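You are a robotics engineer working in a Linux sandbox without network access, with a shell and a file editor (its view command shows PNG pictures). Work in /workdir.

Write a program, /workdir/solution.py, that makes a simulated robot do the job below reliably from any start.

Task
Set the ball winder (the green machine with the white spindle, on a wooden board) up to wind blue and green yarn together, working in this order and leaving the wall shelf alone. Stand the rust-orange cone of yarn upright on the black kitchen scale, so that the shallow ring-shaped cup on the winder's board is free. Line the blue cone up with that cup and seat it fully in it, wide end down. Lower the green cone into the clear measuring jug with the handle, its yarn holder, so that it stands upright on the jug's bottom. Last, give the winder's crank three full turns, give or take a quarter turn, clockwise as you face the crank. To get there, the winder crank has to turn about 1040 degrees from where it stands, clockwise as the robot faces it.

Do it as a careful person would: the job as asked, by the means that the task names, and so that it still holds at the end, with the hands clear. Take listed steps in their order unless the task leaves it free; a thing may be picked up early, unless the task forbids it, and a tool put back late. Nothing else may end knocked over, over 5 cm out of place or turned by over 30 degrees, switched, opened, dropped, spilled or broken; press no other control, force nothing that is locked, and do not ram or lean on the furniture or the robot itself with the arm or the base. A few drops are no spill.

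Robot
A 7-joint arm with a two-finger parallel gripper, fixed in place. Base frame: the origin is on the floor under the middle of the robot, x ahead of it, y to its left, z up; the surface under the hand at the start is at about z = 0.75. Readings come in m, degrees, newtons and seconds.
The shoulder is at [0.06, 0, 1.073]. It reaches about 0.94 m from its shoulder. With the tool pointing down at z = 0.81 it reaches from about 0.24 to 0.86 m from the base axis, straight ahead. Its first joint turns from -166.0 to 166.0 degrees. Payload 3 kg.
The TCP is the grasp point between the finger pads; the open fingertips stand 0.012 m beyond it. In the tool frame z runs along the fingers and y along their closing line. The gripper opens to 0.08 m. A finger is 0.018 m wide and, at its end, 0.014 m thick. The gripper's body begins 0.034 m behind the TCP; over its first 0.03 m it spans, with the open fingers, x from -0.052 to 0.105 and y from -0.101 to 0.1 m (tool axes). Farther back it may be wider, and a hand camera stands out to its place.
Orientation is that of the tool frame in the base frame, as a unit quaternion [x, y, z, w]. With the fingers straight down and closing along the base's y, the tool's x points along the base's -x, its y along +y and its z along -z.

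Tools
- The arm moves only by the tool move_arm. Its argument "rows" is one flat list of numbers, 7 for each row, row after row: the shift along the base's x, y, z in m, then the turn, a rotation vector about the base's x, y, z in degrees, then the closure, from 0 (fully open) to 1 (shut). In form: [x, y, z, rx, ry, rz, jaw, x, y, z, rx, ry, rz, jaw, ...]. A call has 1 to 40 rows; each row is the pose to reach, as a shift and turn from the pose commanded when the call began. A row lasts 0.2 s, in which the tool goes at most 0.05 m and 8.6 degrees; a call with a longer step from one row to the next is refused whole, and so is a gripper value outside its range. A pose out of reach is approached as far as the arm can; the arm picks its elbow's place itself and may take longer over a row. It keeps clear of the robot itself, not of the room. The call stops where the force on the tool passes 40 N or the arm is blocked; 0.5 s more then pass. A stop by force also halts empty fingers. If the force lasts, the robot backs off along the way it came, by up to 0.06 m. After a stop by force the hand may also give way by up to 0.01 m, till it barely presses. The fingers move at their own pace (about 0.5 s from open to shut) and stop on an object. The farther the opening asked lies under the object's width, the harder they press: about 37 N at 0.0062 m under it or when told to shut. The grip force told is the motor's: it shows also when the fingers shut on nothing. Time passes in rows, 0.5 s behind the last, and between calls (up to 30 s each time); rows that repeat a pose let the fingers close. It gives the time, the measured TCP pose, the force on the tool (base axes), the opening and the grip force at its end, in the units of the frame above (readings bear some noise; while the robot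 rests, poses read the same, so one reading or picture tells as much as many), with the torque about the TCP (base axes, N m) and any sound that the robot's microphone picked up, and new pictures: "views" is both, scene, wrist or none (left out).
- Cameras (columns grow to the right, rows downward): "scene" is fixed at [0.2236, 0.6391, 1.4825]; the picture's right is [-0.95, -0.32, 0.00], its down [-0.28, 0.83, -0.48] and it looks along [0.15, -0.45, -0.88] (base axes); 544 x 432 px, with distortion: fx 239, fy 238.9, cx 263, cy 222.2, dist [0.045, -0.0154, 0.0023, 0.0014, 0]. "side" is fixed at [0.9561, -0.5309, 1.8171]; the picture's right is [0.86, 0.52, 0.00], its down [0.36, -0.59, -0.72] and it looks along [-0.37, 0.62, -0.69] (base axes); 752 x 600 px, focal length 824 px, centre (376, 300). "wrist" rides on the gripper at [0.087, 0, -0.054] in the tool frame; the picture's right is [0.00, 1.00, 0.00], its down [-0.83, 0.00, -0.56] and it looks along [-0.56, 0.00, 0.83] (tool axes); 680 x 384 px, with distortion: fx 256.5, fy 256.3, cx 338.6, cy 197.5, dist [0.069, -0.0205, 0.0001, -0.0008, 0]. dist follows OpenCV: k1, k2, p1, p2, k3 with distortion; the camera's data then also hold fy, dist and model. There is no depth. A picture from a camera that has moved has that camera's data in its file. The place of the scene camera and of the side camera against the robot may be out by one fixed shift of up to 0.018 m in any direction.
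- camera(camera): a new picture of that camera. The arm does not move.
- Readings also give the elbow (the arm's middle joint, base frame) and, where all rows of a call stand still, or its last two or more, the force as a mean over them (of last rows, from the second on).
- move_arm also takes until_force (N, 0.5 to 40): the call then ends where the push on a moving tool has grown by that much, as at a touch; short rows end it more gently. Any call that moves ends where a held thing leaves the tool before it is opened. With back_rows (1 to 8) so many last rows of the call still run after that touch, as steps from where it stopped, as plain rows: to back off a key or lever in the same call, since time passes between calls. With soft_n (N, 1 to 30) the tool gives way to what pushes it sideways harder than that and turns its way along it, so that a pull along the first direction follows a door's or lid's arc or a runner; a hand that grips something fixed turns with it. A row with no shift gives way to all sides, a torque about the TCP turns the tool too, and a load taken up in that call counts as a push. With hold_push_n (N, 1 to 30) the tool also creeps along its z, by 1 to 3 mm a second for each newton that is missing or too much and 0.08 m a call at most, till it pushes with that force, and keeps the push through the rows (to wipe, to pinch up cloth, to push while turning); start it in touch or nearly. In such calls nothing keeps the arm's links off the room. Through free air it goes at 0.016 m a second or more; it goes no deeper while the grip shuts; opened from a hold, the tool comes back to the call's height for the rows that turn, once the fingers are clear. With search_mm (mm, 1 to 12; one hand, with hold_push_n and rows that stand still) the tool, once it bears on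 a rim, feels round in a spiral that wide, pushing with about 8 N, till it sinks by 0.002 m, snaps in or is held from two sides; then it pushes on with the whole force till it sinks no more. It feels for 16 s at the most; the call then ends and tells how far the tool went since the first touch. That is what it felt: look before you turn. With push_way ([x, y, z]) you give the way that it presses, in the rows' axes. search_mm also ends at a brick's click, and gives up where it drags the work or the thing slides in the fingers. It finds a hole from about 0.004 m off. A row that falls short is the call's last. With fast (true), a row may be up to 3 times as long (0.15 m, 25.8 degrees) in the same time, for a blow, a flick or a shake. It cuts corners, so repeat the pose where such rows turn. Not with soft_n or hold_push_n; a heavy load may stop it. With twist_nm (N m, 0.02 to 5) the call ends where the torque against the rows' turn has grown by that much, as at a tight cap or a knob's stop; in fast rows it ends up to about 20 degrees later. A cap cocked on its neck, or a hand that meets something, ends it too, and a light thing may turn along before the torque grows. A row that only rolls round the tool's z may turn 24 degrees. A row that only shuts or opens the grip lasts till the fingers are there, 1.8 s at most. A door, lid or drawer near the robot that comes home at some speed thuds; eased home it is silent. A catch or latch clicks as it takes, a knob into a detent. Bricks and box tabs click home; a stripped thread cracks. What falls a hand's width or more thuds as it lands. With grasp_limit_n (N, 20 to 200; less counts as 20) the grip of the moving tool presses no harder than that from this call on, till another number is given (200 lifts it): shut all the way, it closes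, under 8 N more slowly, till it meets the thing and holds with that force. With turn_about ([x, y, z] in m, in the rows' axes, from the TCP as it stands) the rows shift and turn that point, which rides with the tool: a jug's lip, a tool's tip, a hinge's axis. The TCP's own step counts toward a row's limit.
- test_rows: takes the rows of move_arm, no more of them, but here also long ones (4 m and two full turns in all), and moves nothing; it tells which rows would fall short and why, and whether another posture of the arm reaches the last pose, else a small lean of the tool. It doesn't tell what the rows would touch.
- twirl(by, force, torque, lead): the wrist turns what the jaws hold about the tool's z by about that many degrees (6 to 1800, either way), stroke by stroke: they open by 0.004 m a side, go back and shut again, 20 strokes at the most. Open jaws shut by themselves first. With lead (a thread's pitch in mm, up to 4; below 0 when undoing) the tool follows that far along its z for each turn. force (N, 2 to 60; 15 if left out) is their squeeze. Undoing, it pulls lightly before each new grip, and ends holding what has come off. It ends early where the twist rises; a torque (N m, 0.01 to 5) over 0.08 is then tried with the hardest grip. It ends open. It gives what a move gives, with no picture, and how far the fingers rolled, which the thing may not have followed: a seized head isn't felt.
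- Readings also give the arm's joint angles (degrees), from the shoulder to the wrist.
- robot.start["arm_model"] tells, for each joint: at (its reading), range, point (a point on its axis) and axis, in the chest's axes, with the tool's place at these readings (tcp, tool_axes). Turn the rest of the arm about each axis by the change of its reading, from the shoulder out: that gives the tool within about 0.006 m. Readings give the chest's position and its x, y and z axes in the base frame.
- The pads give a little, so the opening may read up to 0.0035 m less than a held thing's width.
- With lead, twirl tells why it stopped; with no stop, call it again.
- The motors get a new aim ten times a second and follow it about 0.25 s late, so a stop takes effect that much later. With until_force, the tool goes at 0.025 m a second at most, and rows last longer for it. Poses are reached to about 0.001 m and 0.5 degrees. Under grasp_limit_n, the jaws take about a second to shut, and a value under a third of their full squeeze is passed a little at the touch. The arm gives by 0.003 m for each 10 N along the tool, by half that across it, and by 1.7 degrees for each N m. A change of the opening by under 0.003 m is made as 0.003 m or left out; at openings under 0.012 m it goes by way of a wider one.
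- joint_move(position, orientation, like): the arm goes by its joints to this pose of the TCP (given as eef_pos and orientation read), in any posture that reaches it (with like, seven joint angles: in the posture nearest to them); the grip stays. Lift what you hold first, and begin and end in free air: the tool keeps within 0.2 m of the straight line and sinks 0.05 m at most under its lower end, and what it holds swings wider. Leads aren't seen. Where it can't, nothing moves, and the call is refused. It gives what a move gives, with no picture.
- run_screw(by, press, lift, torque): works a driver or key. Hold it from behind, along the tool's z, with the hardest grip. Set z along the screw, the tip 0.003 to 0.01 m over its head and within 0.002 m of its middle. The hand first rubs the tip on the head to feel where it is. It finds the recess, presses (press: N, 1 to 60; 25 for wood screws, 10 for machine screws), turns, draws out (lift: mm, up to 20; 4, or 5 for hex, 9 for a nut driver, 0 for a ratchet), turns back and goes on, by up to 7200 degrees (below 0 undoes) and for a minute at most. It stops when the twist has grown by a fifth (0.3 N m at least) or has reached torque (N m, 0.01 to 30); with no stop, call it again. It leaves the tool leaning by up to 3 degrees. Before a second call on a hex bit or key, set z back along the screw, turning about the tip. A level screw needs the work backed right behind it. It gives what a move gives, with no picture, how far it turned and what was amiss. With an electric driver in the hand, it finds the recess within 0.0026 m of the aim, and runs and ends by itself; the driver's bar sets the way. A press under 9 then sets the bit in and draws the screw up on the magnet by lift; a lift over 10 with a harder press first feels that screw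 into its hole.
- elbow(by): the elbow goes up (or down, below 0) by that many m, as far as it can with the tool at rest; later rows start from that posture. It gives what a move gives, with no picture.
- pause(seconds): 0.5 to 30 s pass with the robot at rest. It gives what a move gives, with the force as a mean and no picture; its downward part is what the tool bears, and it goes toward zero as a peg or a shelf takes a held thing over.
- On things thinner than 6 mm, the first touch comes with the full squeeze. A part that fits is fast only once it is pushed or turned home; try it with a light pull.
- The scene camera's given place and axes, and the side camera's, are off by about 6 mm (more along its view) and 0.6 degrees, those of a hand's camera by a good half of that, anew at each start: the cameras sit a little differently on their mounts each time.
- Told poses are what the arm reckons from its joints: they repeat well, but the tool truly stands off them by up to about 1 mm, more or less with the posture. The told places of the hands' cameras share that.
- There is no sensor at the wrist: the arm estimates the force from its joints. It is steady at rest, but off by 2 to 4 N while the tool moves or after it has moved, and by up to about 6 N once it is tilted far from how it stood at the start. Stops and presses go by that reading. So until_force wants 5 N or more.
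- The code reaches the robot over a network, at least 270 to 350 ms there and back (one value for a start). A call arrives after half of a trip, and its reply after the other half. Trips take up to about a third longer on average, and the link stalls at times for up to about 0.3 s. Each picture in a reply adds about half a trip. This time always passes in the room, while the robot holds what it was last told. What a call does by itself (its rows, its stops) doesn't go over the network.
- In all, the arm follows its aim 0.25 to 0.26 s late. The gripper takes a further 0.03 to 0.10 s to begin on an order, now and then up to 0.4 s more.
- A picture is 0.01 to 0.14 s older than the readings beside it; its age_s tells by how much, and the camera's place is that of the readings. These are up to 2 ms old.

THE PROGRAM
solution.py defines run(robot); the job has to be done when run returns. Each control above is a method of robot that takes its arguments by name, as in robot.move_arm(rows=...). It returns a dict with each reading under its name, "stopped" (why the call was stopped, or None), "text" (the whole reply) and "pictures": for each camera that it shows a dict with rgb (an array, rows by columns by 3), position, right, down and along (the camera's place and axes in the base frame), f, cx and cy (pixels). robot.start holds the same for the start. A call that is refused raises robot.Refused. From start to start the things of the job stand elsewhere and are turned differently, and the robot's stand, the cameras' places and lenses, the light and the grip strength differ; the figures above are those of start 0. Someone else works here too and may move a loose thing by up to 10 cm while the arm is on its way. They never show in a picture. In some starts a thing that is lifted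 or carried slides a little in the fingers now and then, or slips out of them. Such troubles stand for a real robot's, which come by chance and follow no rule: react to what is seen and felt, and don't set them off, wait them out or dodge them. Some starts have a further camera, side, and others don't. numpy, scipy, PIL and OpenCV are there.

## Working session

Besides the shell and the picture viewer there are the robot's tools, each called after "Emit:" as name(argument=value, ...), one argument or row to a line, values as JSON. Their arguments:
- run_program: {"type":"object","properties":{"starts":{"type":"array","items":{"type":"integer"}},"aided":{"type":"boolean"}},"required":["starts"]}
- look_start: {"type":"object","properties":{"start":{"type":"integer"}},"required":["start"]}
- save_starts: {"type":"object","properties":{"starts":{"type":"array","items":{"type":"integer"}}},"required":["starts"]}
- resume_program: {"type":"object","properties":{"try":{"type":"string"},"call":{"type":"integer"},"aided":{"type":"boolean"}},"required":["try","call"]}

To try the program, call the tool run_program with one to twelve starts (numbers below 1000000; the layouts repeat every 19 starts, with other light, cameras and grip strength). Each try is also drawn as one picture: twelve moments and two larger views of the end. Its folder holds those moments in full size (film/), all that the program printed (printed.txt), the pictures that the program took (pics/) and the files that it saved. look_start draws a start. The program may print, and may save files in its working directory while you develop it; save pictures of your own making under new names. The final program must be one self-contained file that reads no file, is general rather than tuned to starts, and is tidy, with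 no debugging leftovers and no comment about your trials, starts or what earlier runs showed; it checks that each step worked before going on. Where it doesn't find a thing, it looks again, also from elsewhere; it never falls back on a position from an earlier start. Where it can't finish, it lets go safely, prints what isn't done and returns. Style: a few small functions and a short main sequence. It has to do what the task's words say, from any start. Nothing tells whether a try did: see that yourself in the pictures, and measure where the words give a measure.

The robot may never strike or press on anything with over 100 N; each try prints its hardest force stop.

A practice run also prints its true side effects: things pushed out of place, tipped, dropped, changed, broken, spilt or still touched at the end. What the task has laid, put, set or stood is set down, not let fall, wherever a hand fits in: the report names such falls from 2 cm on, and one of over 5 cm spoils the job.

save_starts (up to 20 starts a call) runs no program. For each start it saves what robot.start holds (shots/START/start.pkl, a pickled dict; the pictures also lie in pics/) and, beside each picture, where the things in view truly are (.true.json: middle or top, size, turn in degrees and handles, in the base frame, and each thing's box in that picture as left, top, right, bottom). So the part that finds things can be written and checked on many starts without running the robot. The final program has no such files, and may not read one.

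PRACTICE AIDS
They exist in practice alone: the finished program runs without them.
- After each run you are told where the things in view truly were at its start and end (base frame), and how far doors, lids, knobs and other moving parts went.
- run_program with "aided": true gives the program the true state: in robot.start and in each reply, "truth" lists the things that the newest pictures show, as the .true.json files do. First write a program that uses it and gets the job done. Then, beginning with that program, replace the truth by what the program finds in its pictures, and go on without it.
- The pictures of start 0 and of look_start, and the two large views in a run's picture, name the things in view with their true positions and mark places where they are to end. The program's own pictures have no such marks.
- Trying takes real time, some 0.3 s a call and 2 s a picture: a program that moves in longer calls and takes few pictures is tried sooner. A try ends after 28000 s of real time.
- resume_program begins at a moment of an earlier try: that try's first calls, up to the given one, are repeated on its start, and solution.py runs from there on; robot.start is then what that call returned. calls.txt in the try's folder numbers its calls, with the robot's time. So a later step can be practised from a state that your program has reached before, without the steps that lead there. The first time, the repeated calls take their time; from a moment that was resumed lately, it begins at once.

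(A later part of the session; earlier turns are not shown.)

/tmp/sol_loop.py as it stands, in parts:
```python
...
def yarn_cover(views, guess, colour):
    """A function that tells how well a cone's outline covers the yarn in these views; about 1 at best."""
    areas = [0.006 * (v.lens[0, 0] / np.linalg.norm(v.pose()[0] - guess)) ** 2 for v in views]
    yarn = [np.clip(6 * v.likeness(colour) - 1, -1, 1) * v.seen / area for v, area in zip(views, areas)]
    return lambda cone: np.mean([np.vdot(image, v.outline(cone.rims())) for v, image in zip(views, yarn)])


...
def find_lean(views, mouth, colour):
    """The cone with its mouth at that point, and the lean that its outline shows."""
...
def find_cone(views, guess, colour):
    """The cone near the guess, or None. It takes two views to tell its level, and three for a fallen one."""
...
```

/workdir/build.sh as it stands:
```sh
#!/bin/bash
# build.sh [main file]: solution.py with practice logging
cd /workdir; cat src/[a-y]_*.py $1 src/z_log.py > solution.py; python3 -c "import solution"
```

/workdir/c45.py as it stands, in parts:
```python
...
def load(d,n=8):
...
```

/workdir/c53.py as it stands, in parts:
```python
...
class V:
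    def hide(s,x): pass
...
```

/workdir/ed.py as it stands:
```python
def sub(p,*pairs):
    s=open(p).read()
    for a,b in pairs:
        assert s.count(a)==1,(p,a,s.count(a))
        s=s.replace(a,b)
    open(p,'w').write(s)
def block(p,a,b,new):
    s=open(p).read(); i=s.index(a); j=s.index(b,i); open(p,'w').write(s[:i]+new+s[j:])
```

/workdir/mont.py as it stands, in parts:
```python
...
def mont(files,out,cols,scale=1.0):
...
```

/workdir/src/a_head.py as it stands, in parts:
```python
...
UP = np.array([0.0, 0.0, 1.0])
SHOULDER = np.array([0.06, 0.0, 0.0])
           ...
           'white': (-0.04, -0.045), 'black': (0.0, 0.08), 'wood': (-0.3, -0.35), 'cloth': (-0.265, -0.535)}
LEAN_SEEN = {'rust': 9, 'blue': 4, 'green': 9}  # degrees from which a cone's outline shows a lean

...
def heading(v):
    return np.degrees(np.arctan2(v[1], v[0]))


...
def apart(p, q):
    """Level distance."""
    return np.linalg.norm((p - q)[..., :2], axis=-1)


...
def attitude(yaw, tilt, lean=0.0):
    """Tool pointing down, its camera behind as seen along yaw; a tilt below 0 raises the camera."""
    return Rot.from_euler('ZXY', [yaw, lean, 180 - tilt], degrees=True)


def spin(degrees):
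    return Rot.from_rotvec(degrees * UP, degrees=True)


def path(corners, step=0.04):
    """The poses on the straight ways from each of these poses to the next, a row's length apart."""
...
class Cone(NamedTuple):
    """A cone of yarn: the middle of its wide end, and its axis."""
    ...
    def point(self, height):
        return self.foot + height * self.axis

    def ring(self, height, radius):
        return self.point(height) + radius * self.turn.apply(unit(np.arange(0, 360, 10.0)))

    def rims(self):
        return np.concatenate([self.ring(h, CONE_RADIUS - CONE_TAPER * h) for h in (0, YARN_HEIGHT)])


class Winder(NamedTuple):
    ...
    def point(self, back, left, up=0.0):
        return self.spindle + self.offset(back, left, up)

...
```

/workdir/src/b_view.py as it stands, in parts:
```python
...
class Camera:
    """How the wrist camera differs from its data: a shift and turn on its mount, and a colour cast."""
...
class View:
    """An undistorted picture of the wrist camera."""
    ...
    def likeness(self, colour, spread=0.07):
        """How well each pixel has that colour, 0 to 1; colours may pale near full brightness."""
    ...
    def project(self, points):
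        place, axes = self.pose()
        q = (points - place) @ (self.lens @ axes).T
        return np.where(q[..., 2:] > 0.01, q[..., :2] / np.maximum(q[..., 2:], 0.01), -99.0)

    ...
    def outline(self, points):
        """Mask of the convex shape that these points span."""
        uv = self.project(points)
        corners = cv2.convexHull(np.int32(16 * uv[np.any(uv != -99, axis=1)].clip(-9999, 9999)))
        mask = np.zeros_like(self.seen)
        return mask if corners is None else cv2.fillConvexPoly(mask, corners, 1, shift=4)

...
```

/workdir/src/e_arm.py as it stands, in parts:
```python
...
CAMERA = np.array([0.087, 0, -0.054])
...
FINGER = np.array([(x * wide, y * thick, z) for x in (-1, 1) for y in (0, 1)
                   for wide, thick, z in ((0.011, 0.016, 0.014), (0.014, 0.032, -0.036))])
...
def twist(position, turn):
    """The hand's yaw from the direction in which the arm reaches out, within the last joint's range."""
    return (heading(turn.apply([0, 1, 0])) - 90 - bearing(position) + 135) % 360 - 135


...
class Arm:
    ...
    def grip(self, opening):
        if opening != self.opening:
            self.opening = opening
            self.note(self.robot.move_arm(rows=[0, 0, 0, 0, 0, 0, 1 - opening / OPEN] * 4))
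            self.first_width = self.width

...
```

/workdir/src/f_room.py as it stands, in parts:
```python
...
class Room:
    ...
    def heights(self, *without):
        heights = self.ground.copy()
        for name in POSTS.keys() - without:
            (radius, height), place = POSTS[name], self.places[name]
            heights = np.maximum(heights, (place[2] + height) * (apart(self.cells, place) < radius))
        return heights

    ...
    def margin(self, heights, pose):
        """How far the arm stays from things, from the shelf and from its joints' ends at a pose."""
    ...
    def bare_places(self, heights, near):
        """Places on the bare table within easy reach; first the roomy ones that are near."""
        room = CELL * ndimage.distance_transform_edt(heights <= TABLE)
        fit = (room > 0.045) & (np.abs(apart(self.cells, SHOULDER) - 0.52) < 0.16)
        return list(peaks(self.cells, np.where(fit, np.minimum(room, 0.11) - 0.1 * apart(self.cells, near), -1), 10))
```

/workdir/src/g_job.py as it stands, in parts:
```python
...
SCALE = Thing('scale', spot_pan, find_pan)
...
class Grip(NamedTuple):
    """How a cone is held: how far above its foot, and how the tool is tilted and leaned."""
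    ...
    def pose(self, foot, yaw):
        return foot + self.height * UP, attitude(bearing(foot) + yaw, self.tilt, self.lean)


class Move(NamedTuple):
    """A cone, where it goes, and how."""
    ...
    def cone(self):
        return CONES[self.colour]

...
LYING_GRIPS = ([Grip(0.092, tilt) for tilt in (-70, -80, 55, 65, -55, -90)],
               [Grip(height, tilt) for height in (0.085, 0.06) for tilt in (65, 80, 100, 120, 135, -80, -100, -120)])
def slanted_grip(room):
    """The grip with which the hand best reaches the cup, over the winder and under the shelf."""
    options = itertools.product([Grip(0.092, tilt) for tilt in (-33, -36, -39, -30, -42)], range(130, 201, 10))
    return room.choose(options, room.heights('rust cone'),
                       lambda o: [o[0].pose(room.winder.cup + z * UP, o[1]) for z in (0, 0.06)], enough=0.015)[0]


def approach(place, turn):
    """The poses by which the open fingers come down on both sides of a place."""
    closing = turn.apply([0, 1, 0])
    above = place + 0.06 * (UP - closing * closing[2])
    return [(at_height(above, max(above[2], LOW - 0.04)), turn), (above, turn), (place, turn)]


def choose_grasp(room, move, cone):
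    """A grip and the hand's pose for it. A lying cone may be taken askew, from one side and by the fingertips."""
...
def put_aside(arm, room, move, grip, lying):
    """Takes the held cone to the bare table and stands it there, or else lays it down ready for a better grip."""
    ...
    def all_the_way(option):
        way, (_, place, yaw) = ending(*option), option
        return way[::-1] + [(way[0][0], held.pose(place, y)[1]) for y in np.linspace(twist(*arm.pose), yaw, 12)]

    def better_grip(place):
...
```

View /workdir/pics/m.png

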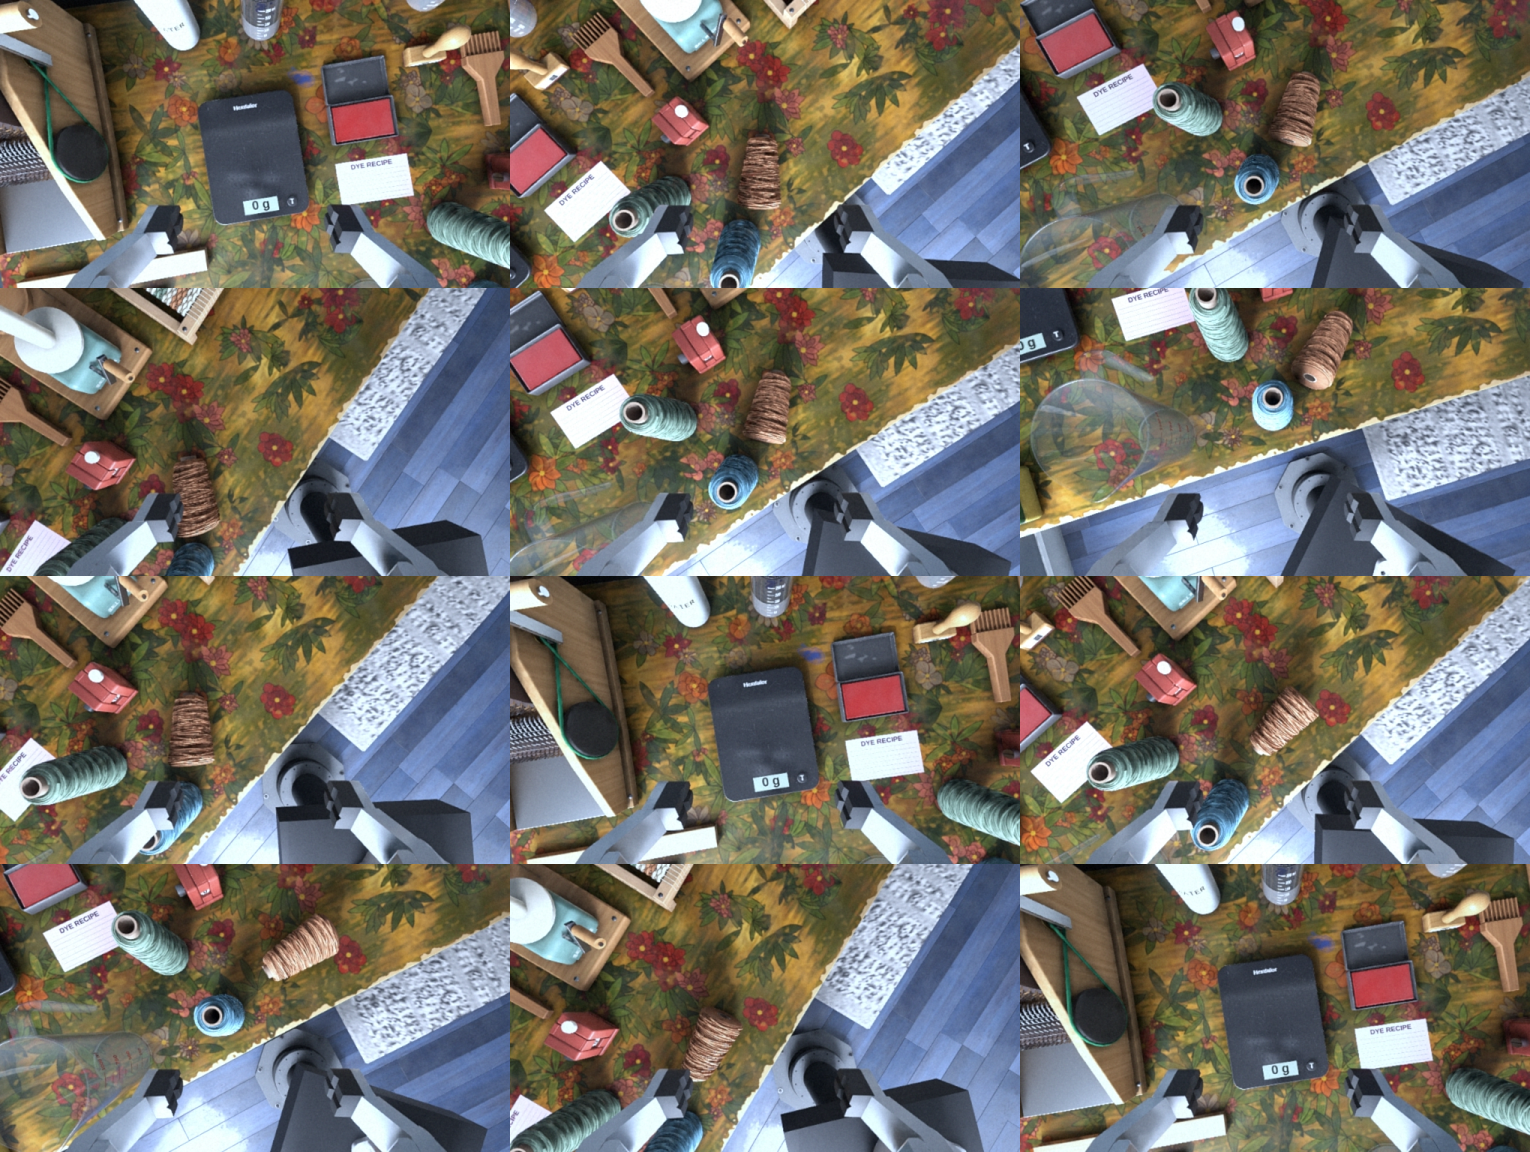

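```bash
cd /workdir && cat > c57.py <<'E'
from c45 import *
import c45,cv2
def prepare(d):
    cams=[]
    class Cam(Camera):
        def __init__(s): super().__init__(); cams.append(s)
    c45.Camera=Cam
    room=load(d); cam=cams[0]
    def view(n):
        p=json.load(open(f'{d}/pics/{n:03d}_wrist.json')); p['rgb']=np.array(Image.open(f'{d}/pics/{n:03d}_wrist.png').convert('RGB'))
        v=View(p,cam); R=np.array([p['right'],p['down'],p['along']]).T@np.linalg.inv(np.array([[0,1,0],[-0.83,0,-0.56],[-0.56,0,0.83]]).T)
        turn=Rot.from_matrix(R); pos=np.array(p['position'])-turn.apply(CAMERA)
        for side in(-1,1): v.hide(pos+turn.apply((FINGER+(0,0.04,0))*(1,side,1)))
        return v
    return room,view
if __name__=='__main__':
    room,view=prepare('runs/054_start30018'); S.DEBUG=lambda *a:print('  ',a)
    V=[view(28),view(30)]; c=find_cone(V,room.places['cup'],'rust'); print(c,c.tilt,room.places['cup'],V[0].camera.cast)
    S.DEBUG=lambda *a:None
    move=Move('rust',SCALE,0.04,slanted_grip(room)); print(move.grip,choose_grasp(room,move,c)[0])
    out=[]
    for v in V:
        im=np.uint8(v.rgb[...,::-1]).copy(); lk=cv2.cvtColor(np.uint8(255*np.clip(3*v.likeness('rust'),0,1)),cv2.COLOR_GRAY2BGR)
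        for I in(im,lk):
            for cc,col in((c,(0,0,255)),(Cone(room.places['cup']),(0,255,0))): cv2.polylines(I,[cv2.convexHull(np.int32(v.project(cc.rims())))],True,col,1)
        u=np.int32(v.project(c.point(0.06))); out+=[I[max(u[1]-100,0):u[1]+100,u[0]-100:u[0]+100] for I in(im,lk)]
    from mont import mont; mont(out,'pics/m.png',4,2)
E
python3 c57.py
```

```text
   ('stand', np.float64(0.9046264802566683), np.float64(0.6804584216228243))
   ('stand', np.float64(0.5409385604087753), np.float64(0.565168724203101))
   ('lean', np.float64(16.956466266672273))
Cone(foot=array([0.72030402, 0.63778044, 0.77099944]), axis=array([-0.01946092, -0.29099499,  0.95652663])) 16.956466266672273 [0.71731602 0.60456602 0.766     ] [0.07725109 0.04110971]
Grip(height=0.092, tilt=-33, lean=0) Grip(height=0.092, tilt=-50, lean=0)
```

View /workdir/pics/m.png

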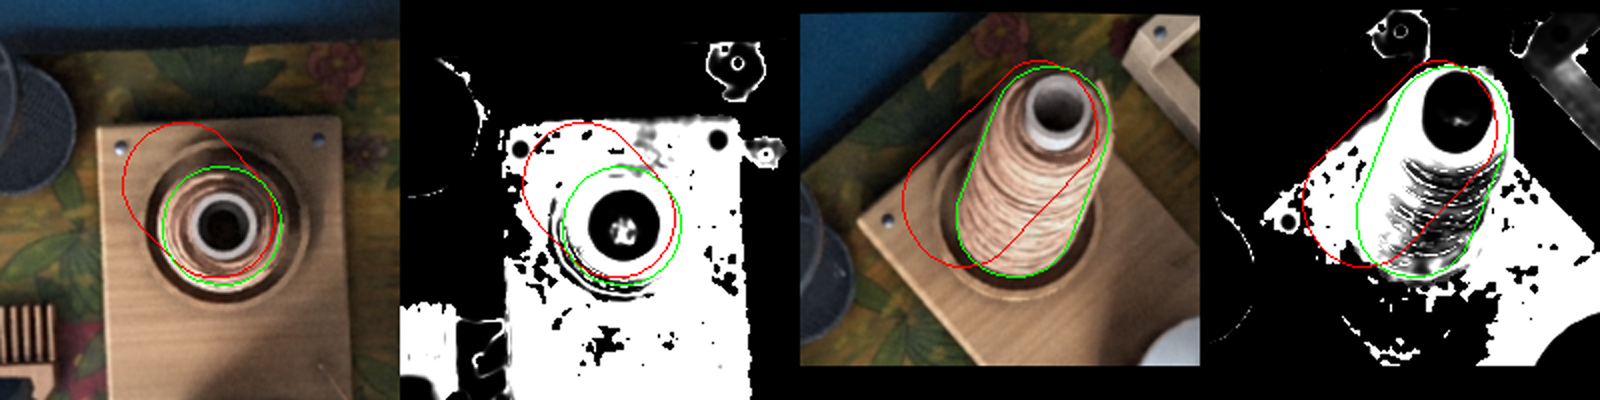

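```bash
cd /workdir && cat > c58.py <<'E'
# caches the first two close views of the rust cone of every run
from c57 import *
import os
os.makedirs('cupviews',exist_ok=True)
part=int(sys.argv[1])
for d in [d for d in sorted(glob.glob('runs/0[3-5]*')) if d[5:8] in('030','031','032','033','034','040','054')][part::2]:
    f='cupviews/'+d[5:]+'.pkl'
    if os.path.exists(f): continue
    try:
        room,view=prepare(d); ns=sorted(int(os.path.basename(x)[:3]) for x in glob.glob(d+'/pics/*_wrist.json'))[10:12]
        V=[view(n) for n in ns]; cup=room.places['cup']; c=find_cone(V,cup,'rust')
        v=V[0]; pickle.dump(dict(d=d,ns=ns,mount=v.camera.mount,cast=v.camera.cast,cup=cup,winder=room.winder),open(f,'wb'))
        print(d[5:],None if c is None else round(c.tilt),end=' | ',flush=True)
    except Exception as e: print(d,'ERR',e)
E
ls -d runs/0[3-5]* | cut -c6-8 | uniq -c | tr '\n' ' '; (OMP_NUM_THREADS=1 python3 c58.py 0 > f0.txt & OMP_NUM_THREADS=1 python3 c58.py 1 > f1.txt; wait); cat f0.txt f1.txt
```

```text
      6 030       7 031       6 032      10 033       9 034       1 035       1 036       1 037       1 038       1 039      10 040       2 041       1 042       1 043       1 044       1 045       1 046       1 047       1 048       1 049       1 050       2 051       1 052       1 053      10 054       2 055 030_start100 0 | 030_start102 0 | 030_start104 0 | 031_start106 0 | 031_start108 0 | 031_start110 0 | 031_start112 0 | 032_start114 0 | 032_start116 0 | 032_start118 0 | 033_start2002 0 | 033_start2004 0 | 033_start2006 0 | 033_start2008 0 | 033_start2010 0 | 034_start2012 0 | 034_start2014 0 | 034_start2016 0 | 034_start2018 0 | 040_start30001 0 | 040_start30003 0 | 040_start30005 0 | 040_start30007 0 | 040_start30009 0 | 054_start30011 0 | 054_start30013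 0 | 054_start30015 0 | 054_start30017 0 | 054_start30019 0 | 030_start101 0 | 030_start103 0 | 030_start105 0 | 031_start107 0 | 031_start109 0 | 031_start111 0 | 032_start113 0 | 032_start115 0 | 032_start117 0 | 033_start2001 0 | 033_start2003 0 | 033_start2005 0 | 033_start2007 0 | 033_start2009 0 | 034_start2011 0 | 034_start2013 0 | 034_start2015 0 | 034_start2017 0 | 034_start2019 0 | 040_start30002 0 | 040_start30004 0 | 040_start30006 0 | 040_start30008 0 | 040_start30010 0 | 054_start30012 0 | 054_start30014 0 | 054_start30016 0 | 054_start30018 17 | 054_start30020 0 | 
```

```bash
cd /workdir && cat > c59.py <<'E'
from c45 import *
import os,cv2
def view(d,n,cam):
    p=json.load(open(f'{d}/pics/{n:03d}_wrist.json')); p['rgb']=np.array(Image.open(f'{d}/pics/{n:03d}_wrist.png').convert('RGB'))
    v=View(p,cam); R=np.array([p['right'],p['down'],p['along']]).T@np.linalg.inv(np.array([[0,1,0],[-0.83,0,-0.56],[-0.56,0,0.83]]).T)
    turn=Rot.from_matrix(R); pos=np.array(p['position'])-turn.apply(CAMERA)
    for side in(-1,1): v.hide(pos+turn.apply((FINGER+(0,0.04,0))*(1,side,1)))
    return v
def cases():
    for f in sorted(glob.glob('cupviews/*.pkl')):
        D=pickle.load(open(f,'rb')); cam=Camera(); cam.mount,cam.cast=D['mount'],D['cast']
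        yield f[13:-4][5:],D,[view(D['d'],n,cam) for n in D['ns']]
def grain(v):
    fine=np.abs(cv2.GaussianBlur(v.shade,(0,0),0.7)-cv2.GaussianBlur(v.shade,(0,0),2))
    return cv2.medianBlur(np.uint8(np.clip(fine*1000,0,255)),11)/1000
if __name__=='__main__':
  T=[];tiles=[]
  for name,D,V in cases():
    w=D['winder']; row=[]
    for v in V:
        m=v.outline(Cone(D['cup']).rims()); yarn=(cv2.erode(m,np.ones((5,5)))>0)&~(cv2.dilate(v.outline(Cone(D['cup']).ring(0.115,0.016)),np.ones((3,3)))>0)&(v.seen>0)
        wood=(v.outline(np.array([w.point(b,l,0.016) for b in(0.07,0.21) for l in(-0.07,0.07)]))>0)&(cv2.dilate(m,np.ones((9,9)))==0)&(v.seen>0)
        lk=v.likeness('rust')>1/6; g=grain(v)
        row+=[lk[yarn].mean(),lk[wood].mean(),np.percentile(g[yarn],20),np.median(g[yarn]),np.median(g[wood]),np.percentile(g[wood],80)]
    T.append(row)
    if row[1]>0.3 or row[7]>0.3 or min(row[2],row[8])<0.02 or max(row[5],row[11])>0.03:
        print(name,np.round(row,3).tolist(),'cast',D['cast'].round(2))
        u=np.int32(v.project(Cone(D['cup']).point(0.06))); tiles+=[I[max(u[1]-80,0):u[1]+80,u[0]-80:u[0]+80] for I in(np.uint8(v.rgb[...,::-1]),cv2.cvtColor(np.uint8(np.clip(g*4000,0,255)),cv2.COLOR_GRAY2BGR))]
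  print(np.percentile(T,[0,10,50,90,100],axis=0).round(3))
  from mont import mont; mont(tiles[:32],'pics/m.png',8,1.1)
E
python3 c59.py | tail -32
```

```text
2013 [0.976, 0.101, 0.068, 0.091, 0.013, 0.056, 0.761, 0.033, 0.028, 0.038, 0.015, 0.053] cast [ 0.04 -0.03]
2014 [0.986, 0.038, 0.076, 0.095, 0.012, 0.052, 0.82, 0.022, 0.024, 0.038, 0.015, 0.047] cast [0.01 0.04]
2015 [0.948, 0.046, 0.082, 0.102, 0.013, 0.056, 0.776, 0.032, 0.032, 0.046, 0.014, 0.053] cast [0.04 0.02]
2016 [0.919, 0.046, 0.065, 0.083, 0.014, 0.066, 0.989, 0.008, 0.032, 0.041, 0.012, 0.038] cast [ 0.01 -0.02]
2017 [0.872, 0.012, 0.062, 0.079, 0.013, 0.055, 0.61, 0.005, 0.023, 0.034, 0.015, 0.046] cast [-0.06  0.01]
2018 [0.972, 0.06, 0.076, 0.097, 0.015, 0.069, 0.984, 0.015, 0.034, 0.044, 0.016, 0.055] cast [0.01 0.02]
2019 [0.995, 0.061, 0.084, 0.105, 0.013, 0.06, 0.992, 0.021, 0.033, 0.045, 0.016, 0.052] cast [-0.   -0.01]
30001 [0.918, 0.014, 0.081, 0.11, 0.014, 0.064, 0.973, 0.015, 0.035, 0.05, 0.017, 0.058] cast [-0.01 -0.02]
30002 [0.903, 0.037, 0.095, 0.121, 0.017, 0.068, 0.682, 0.023, 0.044, 0.058, 0.018, 0.067] cast [-0.   -0.01]
30003 [0.966, 0.08, 0.101, 0.125, 0.018, 0.076, 0.938, 0.03, 0.047, 0.058, 0.016, 0.056] cast [ 0.03 -0.03]
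30004 [0.944, 0.025, 0.075, 0.09, 0.014, 0.056, 0.993, 0.012, 0.028, 0.042, 0.016, 0.052] cast [-0.02  0.01]
30005 [0.931, 0.033, 0.097, 0.127, 0.015, 0.071, 0.837, 0.017, 0.041, 0.055, 0.018, 0.058] cast [-0.01 -0.01]
30006 [0.938, 0.028, 0.082, 0.099, 0.014, 0.055, 0.964, 0.009, 0.033, 0.047, 0.016, 0.052] cast [-0.02 -0.04]
30007 [0.99, 0.098, 0.074, 0.091, 0.018, 0.071, 0.981, 0.017, 0.029, 0.04, 0.015, 0.047] cast [0. 0.]
30008 [0.887, 0.034, 0.093, 0.113, 0.014, 0.055, 0.963, 0.011, 0.03, 0.046, 0.016, 0.054] cast [-0.02  0.01]
30009 [0.922, 0.034, 0.079, 0.099, 0.019, 0.071, 0.974, 0.006, 0.047, 0.058, 0.016, 0.054] cast [ 0.01 -0.01]
30010 [0.94, 0.027, 0.075, 0.086, 0.014, 0.059, 0.338, 0.013, 0.024, 0.034, 0.015, 0.05] cast [-0.01 -0.01]
30011 [0.954, 0.024, 0.094, 0.117, 0.015, 0.062, 0.987, 0.013, 0.035, 0.049, 0.017, 0.055] cast [-0.01  0.  ]
30012 [0.882, 0.022, 0.083, 0.11, 0.014, 0.066, 0.872, 0.014, 0.037, 0.049, 0.015, 0.058] cast [ 0.01 -0.05]
30013 [0.979, 0.027, 0.056, 0.07, 0.011, 0.046, 0.98, 0.019, 0.022, 0.033, 0.013, 0.041] cast [ 0. -0.]
30014 [0.969, 0.04, 0.077, 0.09, 0.014, 0.063, 0.98, 0.018, 0.032, 0.043, 0.015, 0.049] cast [0.01 0.01]
30015 [0.917, 0.036, 0.088, 0.109, 0.014, 0.061, 0.949, 0.018, 0.039, 0.052, 0.015, 0.054] cast [-0.01  0.02]
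30016 [0.974, 0.036, 0.07, 0.088, 0.013, 0.055, 0.996, 0.017, 0.029, 0.039, 0.014, 0.049] cast [-0.01  0.  ]
30017 [0.975, 0.048, 0.081, 0.099, 0.014, 0.054, 0.976, 0.034, 0.037, 0.047, 0.015, 0.049] cast [0.03 0.  ]
30018 [0.955, 0.857, 0.072, 0.094, 0.016, 0.068, 0.606, 0.488, 0.037, 0.047, 0.015, 0.05] cast [0.08 0.04]
30019 [0.972, 0.085, 0.097, 0.115, 0.018, 0.075, 0.991, 0.031, 0.045, 0.058, 0.018, 0.055] cast [ 0.01 -0.02]
30020 [0.96, 0.039, 0.085, 0.102, 0.014, 0.057, 0.945, 0.021, 0.03, 0.045, 0.016, 0.053] cast [0.03 0.02]
[[0.806 0.012 0.056 0.07  0.011 0.046 0.338 0.004 0.022 0.033 0.012 0.038]
 [0.895 0.022 0.067 0.087 0.013 0.055 0.741 0.007 0.026 0.038 0.014 0.047]
 [0.946 0.036 0.081 0.099 0.014 0.06  0.956 0.017 0.033 0.046 0.016 0.053]
 [0.983 0.096 0.097 0.122 0.017 0.071 0.991 0.032 0.044 0.057 0.017 0.058]
 [1.    0.857 0.104 0.142 0.019 0.076 1.    0.488 0.048 0.065 0.018 0.067]]
```

View /workdir/pics/m.png

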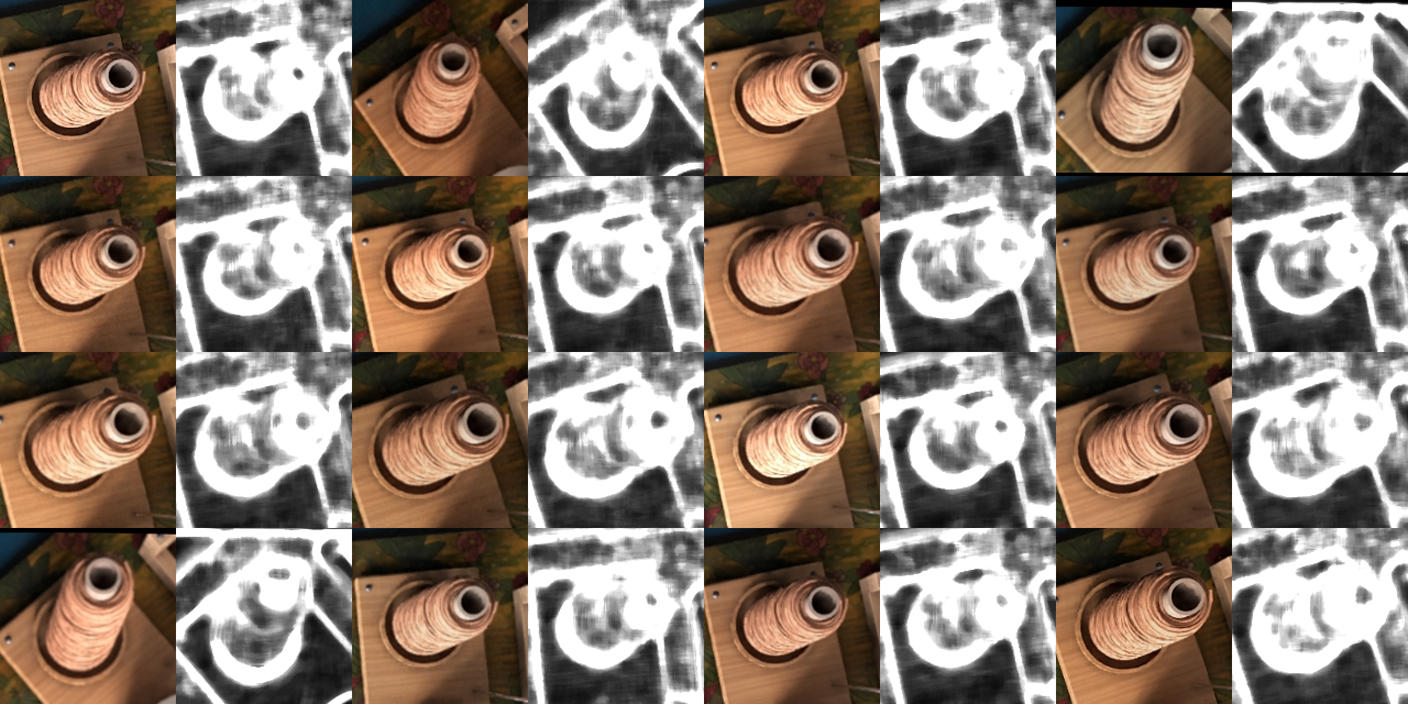

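```bash
cd /workdir && cat > c60.py <<'E'
from c59 import *
base=View.likeness
def gated(th):
    def f(s,colour,spread=0.07):
        r=base(s,colour,spread)
        return r*(grain(s)>th) if colour=='rust' else r
    return f
C=list(cases())
for shift in (0,0.04,0.07):
  for th in (0,0.018,0.022,0.026):
    View.likeness=gated(th) if th else base; L=[];cov=[]
    for name,D,V in C:
        V[0].camera.cast=D['cast']-(0,shift*(name!='30018'))
        c=find_lean(V,D['cup']+0.115*UP,'rust'); L.append(c.tilt); cov.append(yarn_cover(V,D['cup'],'rust')(Cone(D['cup'])))
    print(shift,th,'lean',np.percentile(L,[50,90,100]).round(1),'>9:',(np.array(L)>9).sum(),'30018: %.1f'%L[[c[0] for c in C].index('30018')],'cover',np.percentile(cov,[0,10,50]).round(2),flush=True)
E
python3 c60.py
cat > c61.py <<'E'
from c57 import *
room,view=prepare('runs/054_start30018'); pickle.dump(room,open('room30018.pkl','wb'))
V=[view(28),view(30)]; c=find_cone(V,room.places['cup'],'rust'); move=Move('rust',SCALE,0.04,slanted_grip(room)); grip,pose=choose_grasp(room,move,c)
class A: pass
arm=A(); arm.position,arm.turn=pose; arm.pose=pose; arm.slid=0; arm.follow=lambda p:print('ending tilt',[round((360-x[1].as_euler('ZXY',degrees=True)[2])%360-180) for x in (p[0],p[-1])])
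S.carry=lambda arm,room,h,held,place,yaw,r:print('carry to',place.round(3),apart(place,SHOULDER),yaw,'from twist',twist(*arm.pose)) or True
S.let_go=lambda a:None; S.DEBUG=lambda *a:print(a)
put_aside(arm,room,move,grip,False)
H=room.heights('rust cone')
for p in room.bare_places(H,arm.position): print(p.round(2),'r%.2f'%apart(p,SHOULDER),[round(1000*room.margin(H,grip.pose(p,y))) for y in range(-90,201,30)])
E
python3 c61.py
```

```text
0 0 lean [ 2.9  7.4 15.9] >9: 1 30018: 15.9 cover [0.08 0.42 0.64]
0 0.018 lean [ 2.9  7.7 13.3] >9: 1 30018: 13.3 cover [0.08 0.4  0.62]
0 0.022 lean [ 2.9  7.5 11.2] >9: 1 30018: 11.2 cover [0.07 0.38 0.61]
0 0.026 lean [ 2.9  7.8 10.8] >9: 1 30018: 10.8 cover [0.06 0.36 0.57]
0.04 0 lean [ 9.3 18.5 20.7] >9: 31 30018: 15.9 cover [0.2  0.33 0.59]
0.04 0.018 lean [ 8.7 14.1 15.5] >9: 27 30018: 13.3 cover [0.2  0.33 0.57]
0.04 0.022 lean [ 8.9 13.8 15.2] >9: 29 30018: 11.2 cover [0.2  0.33 0.56]
0.04 0.026 lean [ 9.1 13.6 15.4] >9: 31 30018: 10.8 cover [0.16 0.3  0.51]
0.07 0 lean [22.9 25.9 65. ] >9: 57 30018: 15.9 cover [0.03 0.2  0.5 ]
0.07 0.018 lean [14.3 15.1 16. ] >9: 57 30018: 13.3 cover [0.03 0.2  0.49]
0.07 0.022 lean [14.1 15.  15.9] >9: 53 30018: 11.2 cover [0.03 0.19 0.47]
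0.07 0.026 lean [13.9 14.7 15.3] >9: 50 30018: 10.8 cover [0.03 0.18 0.44]
('margin', 3.0)
('margin', np.float64(-6.511716943179459))
carry to [0.385 0.355 0.75 ] 0.4813003220443552 120 from twist 131.05047674561843
ending tilt [-50, 46]
[0.52 0.26 0.75] r0.53 [44, 47, 18, 7, 20, 14, 15, 1, 1, -1000]
[0.38 0.36 0.75] r0.48 [9, 16, 17, 22, 11, 19, 22, 1, 1, -1000]
[0.55 0.22 0.75] r0.54 [44, 54, 43, 47, 37, 43, 44, 1, 1, -1000]
[0.46 0.28 0.75] r0.49 [43, 28, 8, 19, 15, 21, 9, 1, 1, -1000]
[0.42 0.31 0.75] r0.47 [28, 8, 16, 14, 21, 6, 24, 1, 1, -1000]
[0.6  0.19 0.75] r0.57 [45, 57, 44, 47, 45, 44, 44, 1, 1, -1000]
[0.5  0.22 0.75] r0.49 [43, 54, 63, 43, 51, 45, 43, 1, 1, -1000]
[0.41 0.26 0.75] r0.44 [42, 48, 35, 41, 41, 34, 42, 1, 1, -1000]
[0.46 0.22 0.75] r0.45 [42, 52, 51, 45, 45, 52, 42, 1, 1, -1000]
[0.36 0.3  0.75] r0.43 [42, 34, 43, 41, 35, 18, 26, 1, 1, -1000]
```

```bash
cd /workdir && cp -r src src_bak5 && python3 - <<'E'
from ed import sub
sub('src/a_head.py',("LEAN_SEEN = {'rust': 9, 'blue': 4, 'green': 9}  # degrees from which a cone's outline shows a lean",
"# Degrees from which a cone's outline shows a lean; rust hardly stands out from wood.\nLEAN_SEEN = {'rust': 22, 'blue': 4, 'green': 9}"))
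sub('src/g_job.py',("""        return way[::-1] + [(way[0][0], held.pose(place, y)[1]) for y in np.linspace(twist(*arm.pose), yaw, 12)]
""","""        turning = np.linspace(twist(*arm.pose), yaw, 12) if lying else []
        return way[::-1] + [(way[0][0], held.pose(place, y)[1]) for y in turning]
"""))
import glob,re,numpy as np
L={}
for f in glob.glob('runs/0[3-5]*/log.txt'):
    who=None
    for l in open(f):
        m=re.search(r'PIC .*(seek)',l)
        if re.match(r'\d+ t',l) and 'release/set_down' in l: pass
        m=re.match(r'\s+\. lean (.*)',l)
        if m: L.setdefault(f,[]).append(float(m[1]))
T=np.array([v for v in L.values() if len(v)==6]); print(len(T)); print(np.percentile(T,[50,90,100],axis=0).round(1))
E
python3 mkres.py runs/054_start30019 rust && ./build.sh exp_res.py
```

```text
2
[[2.5 1.5 0.9 0.9 0.9 1.1]
 [3.4 1.6 1.3 1.1 1.1 1.7]
 [3.7 1.6 1.4 1.2 1.1 1.8]]
```

Emit:
resume_program(
  try="054_start30019",
  call=32,
  aided=true,
)

```text
start 30019: the program ran to its end; ended at 302 s after 92 calls; force stops 0; side effects: none; picture: runs/056_start30019/film.png
truly, at the start (base frame, m): cone of yarn middle [0.788, 0.463, 0.825], turned -45.0 degrees; kitchen scale pan top [0.267, 0.734, 0.768], turned -45.0 degrees; cone of yarn middle [0.542, 0.245, 0.809], turned 74.0 degrees; cone cup of the ball winder top [0.788, 0.463, 0.766], turned -45.0 degrees; cone of yarn middle [0.401, 0.391, 0.809], turned -154.0 degrees; dye jug top [0.224, 0.356, 0.754], turned -145.0 degrees; winder crank middle [0.618, 0.267, 0.83], turned to 40.0 degrees (shut 0.0, open 360.0); measuring jug middle [0.212, 0.347, 0.822], turned -145.0 degrees; counter key middle [0.508, 0.341, 0.807], slid to -0.0 (shut 0.0, open 0.005); number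 wheel middle [0.489, 0.354, 0.777], turned to -0.0 degrees (shut 0.0, open 360.0); row counter middle [0.495, 0.354, 0.775], turned -45.0 degrees
truly, at the end (base frame, m): cone of yarn middle [0.269, 0.733, 0.827], turned -117.0 degrees; kitchen scale pan top [0.267, 0.734, 0.768], turned -45.0 degrees; cone of yarn middle [0.542, 0.245, 0.809], turned 74.0 degrees; cone cup of the ball winder top [0.788, 0.463, 0.766], turned -45.0 degrees; cone of yarn middle [0.401, 0.391, 0.809], turned -154.0 degrees; dye jug top [0.224, 0.356, 0.754], turned -145.0 degrees; winder crank middle [0.618, 0.267, 0.83], turned to 40.0 degrees (shut 0.0, open 360.0); kitchen scale tare button middle [0.232, 0.622, 0.769], slid to -0.0 (shut 0.0, open 0.002); kitchen scale middle [0.254, 0.721, 0.759], turned -45.0 degrees; sponge middle [-0.05, 0.573, 0.766]; wire drum brush middle [-0.103, 0.753, 0.761], turned -45.0 degrees; hanging batten middle [-0.053, 0.795, 0.756], turned -45.0 degrees; lock of wool middle [-0.135, 0.686, 0.76], turned -45.0 degrees; carder feed roller middle [0.053, 0.991, 0.816], turned to 0.0 degrees (shut 0.0, open 360.0); index card middle [0.35, 0.52, 0.75], turned -45.0 degrees; mister trigger middle [0.333, 0.982, 0.926], turned to -0.0 degrees (shut 0.0, open 20.0)
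truly, parts that move: winder crank turns from 0 (shut) to 360 (open) degrees: 40 at the start, 40 to 40 on the way, 40 at the end; counter key slides from 0 (shut) to 5 (open) mm: -0 at the start, -0 to -0 on the way, -0 at the end; number wheel turns from 0 (shut) to 360 (open) degrees: -0 at the start, -0 to -0 on the way, -0 at the end; kitchen scale tare button slides from 0 (shut) to 2 (open) mm: -0 at the start, -0 to -0 on the way, -0 at the end; winder spindle turns from 0 (shut) to 360 (open) degrees: 200 at the start, 200 to 200 on the way, 200 at the end; mister trigger turns from 0 (shut) to 20 (open) degrees: -0 at the start, -0 to -0 on the way, -0 at the end; carder feed roller turns from 0 (shut) to 360 (open) degrees: 0 at the start, 0 to 0 on the way, 0 at the end; carder drum crank turns from 0 (shut) to 360 (open) degrees: 0 at the start, 0 to 0 on the way, 0 at the end
the rust cone had fallen over
the rust cone had fallen over
the rust cone slipped out of the fingers
done
calls 92 pics 24 clock 301.7 cpu 28
```

```bash
cd /workdir && grep -v -E "^ +\. (stand|pan)|0.542 0.245|0.401 0.391|crank" runs/056_start30019/log.txt | sed 's/ q \[[^]]*\]//' | cut -c1-190 | head -75; python3 - <<'E'
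import glob,re,numpy as np
for f in sorted(glob.glob('runs/0[3-5]*/log.txt')):
    L=[float(m[1]) for l in open(f) for m in [re.match(r'\s+\. lean (.*)',l)] if m]
    if L: print(f[5:19],np.round(L,1).tolist(),end=' | ')
E
```

```text
      cone [0.664 0.572 0.779] tilt 96 yaw 61.0 rel [ -37.   87. -124.]
        . margin 15.59
        . margin 25.82
        . margin 16.76
        . margin 4.98
        . margin 4.98
1 t79 move_ 11 withdraw/move_to/look_down [0.538, 0.362, 1.041] r0.60 tw164 ti-33 w 0.0 F [0.1, -2.5, -1.0]  
2 t82 joint 0 swing/move_to/look_down [0.225, 0.577, 1.04] r0.60 tw180 ti-22 w 0.0 F [-0.7, -2.0, 0.7]  
3 t85 move_ 8 move_to/look_down/seek [0.268, 0.735, 1.01] r0.76 tw180 ti-22 w 0.0 F [-0.1, -4.5, -1.5]  
4 t87 move_ 4 grip/look_down/seek [0.268, 0.735, 1.01] r0.76 tw180 ti-22 w 0.0799 F [-0.2, -4.5, -1.6]  
5 PIC 0 look_down seek move_cone
      cone [0.664 0.572 0.779] tilt 96 yaw 61.0 rel [ 396. -163. -231.]
        . margin 12.25
        . margin 4.5
        . margin 16.95
        . margin 16.95
6 t90 move_ 8 withdraw/move_to/look_down [0.223, 0.577, 1.04] r0.60 tw180 ti-22 w 0.0799 F [0.8, -2.1, 0.2]  
7 t93 joint 0 swing/move_to/look_down [0.539, 0.362, 1.04] r0.60 tw180 ti-34 w 0.0799 F [-0.7, -2.2, -1.2]  
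8 t95 move_ 8 move_to/look_down/seek [0.668, 0.461, 1.01] r0.76 tw180 ti-34 w 0.0799 F [0.2, -2.1, -0.5]  
9 PIC 1 look_down seek move_cone
      cone [0.664 0.572 0.779] tilt 96 yaw 61.0 rel [  -4.  111. -231.]
        . margin 18.25
        . margin 10.98
        . margin 4.5
10 t98 move_ 7 move_to/look_down/seek [0.592, 0.533, 0.95] r0.75 tw180 ti-22 w 0.0799 F [-0.1, -3.7, 0.4]  
11 PIC 2 look_down seek move_cone
      cone [0.664 0.572 0.779] tilt 96 yaw 61.0 rel [  72.   39. -171.]
        . margin 23.75
        . margin 16.77
        . margin 10.79
12 t102 move_ 9 move_to/look_down/seek [0.718, 0.367, 1.01] r0.75 tw180 ti-22 w 0.0799 F [0.0, -2.4, 0.2]  
13 PIC 3 look_down seek move_cone
      cone [0.664 0.572 0.779] tilt 96 yaw 61.0 rel [ -54.  205. -231.]
        . fallen 1.52
        . margin 2.0
        . margin -6.42
        . margin 11.47
        . margin 16.82
        . margin 16.82
14 t110 move_ 7 withdraw/move_to/pick [0.584, 0.293, 1.04] r0.60 tw180 ti-22 w 0.0799 F [-1.3, -3.0, -1.3]  
15 t112 joint 0 swing/move_to/pick [0.502, 0.405, 1.04] r0.60 tw127 ti-4 w 0.0799 F [0.6, -1.2, -0.1]  
16 t115 move_ 11 move_to/pick/move_cone [0.655, 0.544, 0.9] r0.81 tw127 ti-4 w 0.0799 F [-0.5, -4.4, -0.6]  
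17 t121 move_ 5 pick/move_cone/rust_onto_scale [0.659, 0.568, 0.794] r0.83 tw126 ti-4 w 0.0799 F [0.2, -5.1, 4.6]  
18 t123 move_ 4 grip/pick/move_cone [0.658, 0.57, 0.794] r0.83 tw126 ti-4 w 0.058 F [-1.7, -2.5, 6.1]  
        . margin 3.0
        . margin -12.32
19 t135 move_ 38 carry/put_aside/move_cone [0.459, 0.126, 0.85] r0.42 tw26 ti-4 w 0.0 F [-0.1, -0.9, -0.6] stopped in row 32: the held thing left the tool; the commanded pose is now the m 
        . margin 59.49
        . margin 47.38
        . margin 29.06
        . margin 29.06
20 t137 move_ 8 withdraw/move_to/look_down [0.458, 0.126, 1.04] r0.42 tw26 ti-4 w 0.0 F [-2.1, -2.1, 0.2]  
21 t140 joint 0 swing/move_to/look_down [0.185, 0.555, 1.04] r0.57 tw87 ti-34 w 0.0 F [-1.5, -1.7, -1.2]  
22 t142 move_ 8 move_to/look_down/seek [0.228, 0.743, 1.009] r0.76 tw87 ti-34 w 0.0 F [-1.2, -3.6, -0.5]  
23 t145 move_ 4 grip/look_down/seek [0.228, 0.743, 1.009] r0.76 tw87 ti-34 w 0.0799 F [-1.2, -3.7, -0.3]  
24 PIC 4 look_down seek move_cone
      cone [0.439 0.135 0.779] tilt 96 yaw -40.0 rel [ 211. -608. -230.]
        . margin 46.52
        . margin 46.52
        . margin 47.21
        . margin 47.21
25 t148 move_ 8 withdraw/move_to/look_down [0.186, 0.555, 1.04] r0.57 tw87 ti-34 w 0.0799 F [-0.2, -2.8, -0.9]  
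26 t150 joint 0 swing/move_to/look_down [0.446, 0.166, 1.04] r0.42 tw84 ti-34 w 0.0799 F [-1.6, -2.2, -0.8]  
27 t152 move_ 4 move_to/look_down/seek [0.446, 0.167, 1.01] r0.42 tw84 ti-34 w 0.0799 F [-0.7, -0.8, 0.1]  
28 PIC 5 look_down seek move_cone
      cone [0.439 0.135 0.779] tilt 96 yaw -40.0 rel [  -7.  -32. -231.]
      MOVED weaving comb [0.609 0.465 0.755] -> [0.609 0.469 0.755]
        . margin 47.26
        . margin 47.26
        . margin 46.84
29 t155 move_ 7 move_to/look_down/seek [0.347, 0.242, 1.01] r0.38 tw84 ti-34 w 0.0799 F [-0.4, -2.4, -1.2]  
30 PIC 6 look_down seek move_cone
      cone [0.439 0.135 0.779] tilt 96 yaw -40.0 rel [  92. -107. -231.]
        . margin 47.26
        . margin 47.26
035_start2015/ [3.7, 1.4, 0.4, 1.2, 1.1, 0.4] | 039_start2015/ [0.4, 1.5] | 041_start30002 [4.3] | 041_start30003 [1.2, 10.4, 0.7, 2.3, 11.6, 11.8, 1.4, 1.5, 0.3, 1.1, 1.7] | 051_start30002 [7.4, 6.0, 0.2, 0.4, 0.2, 2.1, 0.8, 0.2] | 051_start30003 [1.3, 1.6, 1.4, 0.7, 0.7, 1.8] | 052_start30002 [5.2, 4.5] | 055_start30018 [15.4, 4.0, 1.5, 1.7, 0.8, 1.6, 0.1, 2.0] | 055_start30019 [0.4, 1.7, 1.2, 1.2, 1.6, 1.5, 0.5, 0.6, 1.7] | 056_start30019 [0.4, 0.7, 1.3, 1.8] | 
```

```bash
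cd /workdir && grep -n -E "lean|LOST|left the tool|tilt ([3-9]|[0-9][0-9])" runs/041_start30003/log.txt | sed 's/ q \[[^]]*\]//' | cut -c1-170 | head -24; cat > c62.py <<'E'
from c45 import *
room=pickle.load(open('room30019.pkl','rb')); cones=pickle.load(open('cones30019.pkl','rb')); H=room.heights('rust cone'); cone=cones[1]
R=[]
for grip in LYING_GRIPS[0]+LYING_GRIPS[1]+[Grip(0.1,t) for t in(65,80,100,120,135,-80,-100,-120)]+[Grip(0.03,t) for t in(65,80,100,120,135,-80,-100,-120)]:
  for skew in(0,12,-12,25,-25,38,-38):
    for roll in(0,10,-10,20,-20,30,-30,40,-40):
        turn=spin(skew)*cone.turn*attitude(heading(cone.axis)+180*(grip.tilt<0)+roll,grip.tilt); pose=(cone.point(grip.height)-turn.apply(0.0003*abs(roll)*UP),turn)
        R.append((round(1000*min(room.margin(H,p) for p in approach(*pose)),1),grip.height,grip.tilt,skew,roll))
for r in sorted(R)[::-1][:14]: print(r)
E
python3 c62.py
```

```text
94:        . lean 1.23
118:33 t78 move_ 32 carry/deliver/move_cone [0.878, -0.021, 0.903] r0.82 tw167 ti-33 w 0.0 F [2.8, 0.5, -0.2] stopped in row 7: the held thing left the tool; the commande
130:      cone [ 0.892 -0.032  0.83 ] tilt 9 yaw -94.0 rel [ 171. -488. -180.]
143:      cone [ 0.892 -0.032  0.83 ] tilt 9 yaw -94.0 rel [  43.  -41. -149.]
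152:      cone [ 0.892 -0.032  0.83 ] tilt 9 yaw -94.0 rel [ 104. -144. -180.]
158:        . lean 10.42
166:48 t113 move_ 21 carry/deliver/move_cone [0.758, 0.103, 0.894] r0.71 tw118 ti-33 w 0.0 F [2.4, -0.1, 3.3] stopped in row 7: the held thing left the tool; the commande
201:        . lean 0.7
222:        . lean 2.33
242:65 t147 move_ 17 carry/deliver/move_cone [0.715, 0.189, 0.897] r0.68 tw133 ti-33 w 0.0 F [2.5, 0.5, -0.4] stopped in row 6: the held thing left the tool; the commande
251:      cone [0.76  0.124 0.815] tilt 11 yaw -81.0 rel [  46. -366. -195.]
261:      cone [0.76  0.124 0.815] tilt 11 yaw -81.0 rel [  82.  -85. -195.]
270:      cone [0.76  0.124 0.815] tilt 11 yaw -81.0 rel [ 171. -162. -195.]
276:        . lean 11.58
282:      cone [0.76  0.124 0.815] tilt 11 yaw -81.0 rel [  26.  -10. -195.]
291:      cone [0.76  0.124 0.815] tilt 11 yaw -81.0 rel [ 106.  -99. -195.]
297:        . lean 11.84
345:        . lean 1.36
381:        . lean 1.54
444:        . lean 0.28
475:        . lean 1.06
539:        . lean 1.72
(np.float64(-7.1), 0.085, 120, -38, -40)
(np.float64(-8.1), 0.1, -80, 38, -40)
(np.float64(-10.0), 0.1, 135, -38, -40)
(np.float64(-10.0), 0.1, 80, 25, -40)
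(np.float64(-10.0), 0.085, 120, -12, -40)
(np.float64(-10.0), 0.085, 120, -25, -40)
(np.float64(-10.0), 0.085, 120, -38, -30)
(np.float64(-10.0), 0.085, -120, -38, -30)
(np.float64(-10.0), 0.06, 135, -38, -40)
(np.float64(-10.0), 0.06, 120, -38, -40)
(np.float64(-10.0), 0.06, 100, 25, -40)
(np.float64(-10.0), 0.06, 100, 12, -40)
(np.float64(-10.0), 0.06, 100, 0, -40)
(np.float64(-10.0), 0.06, 100, -12, -40)
```

```bash
cd /workdir && python3 mkres.py runs/041_start30003 rust && ./build.sh exp_res.py
```

```text
(no output)
```

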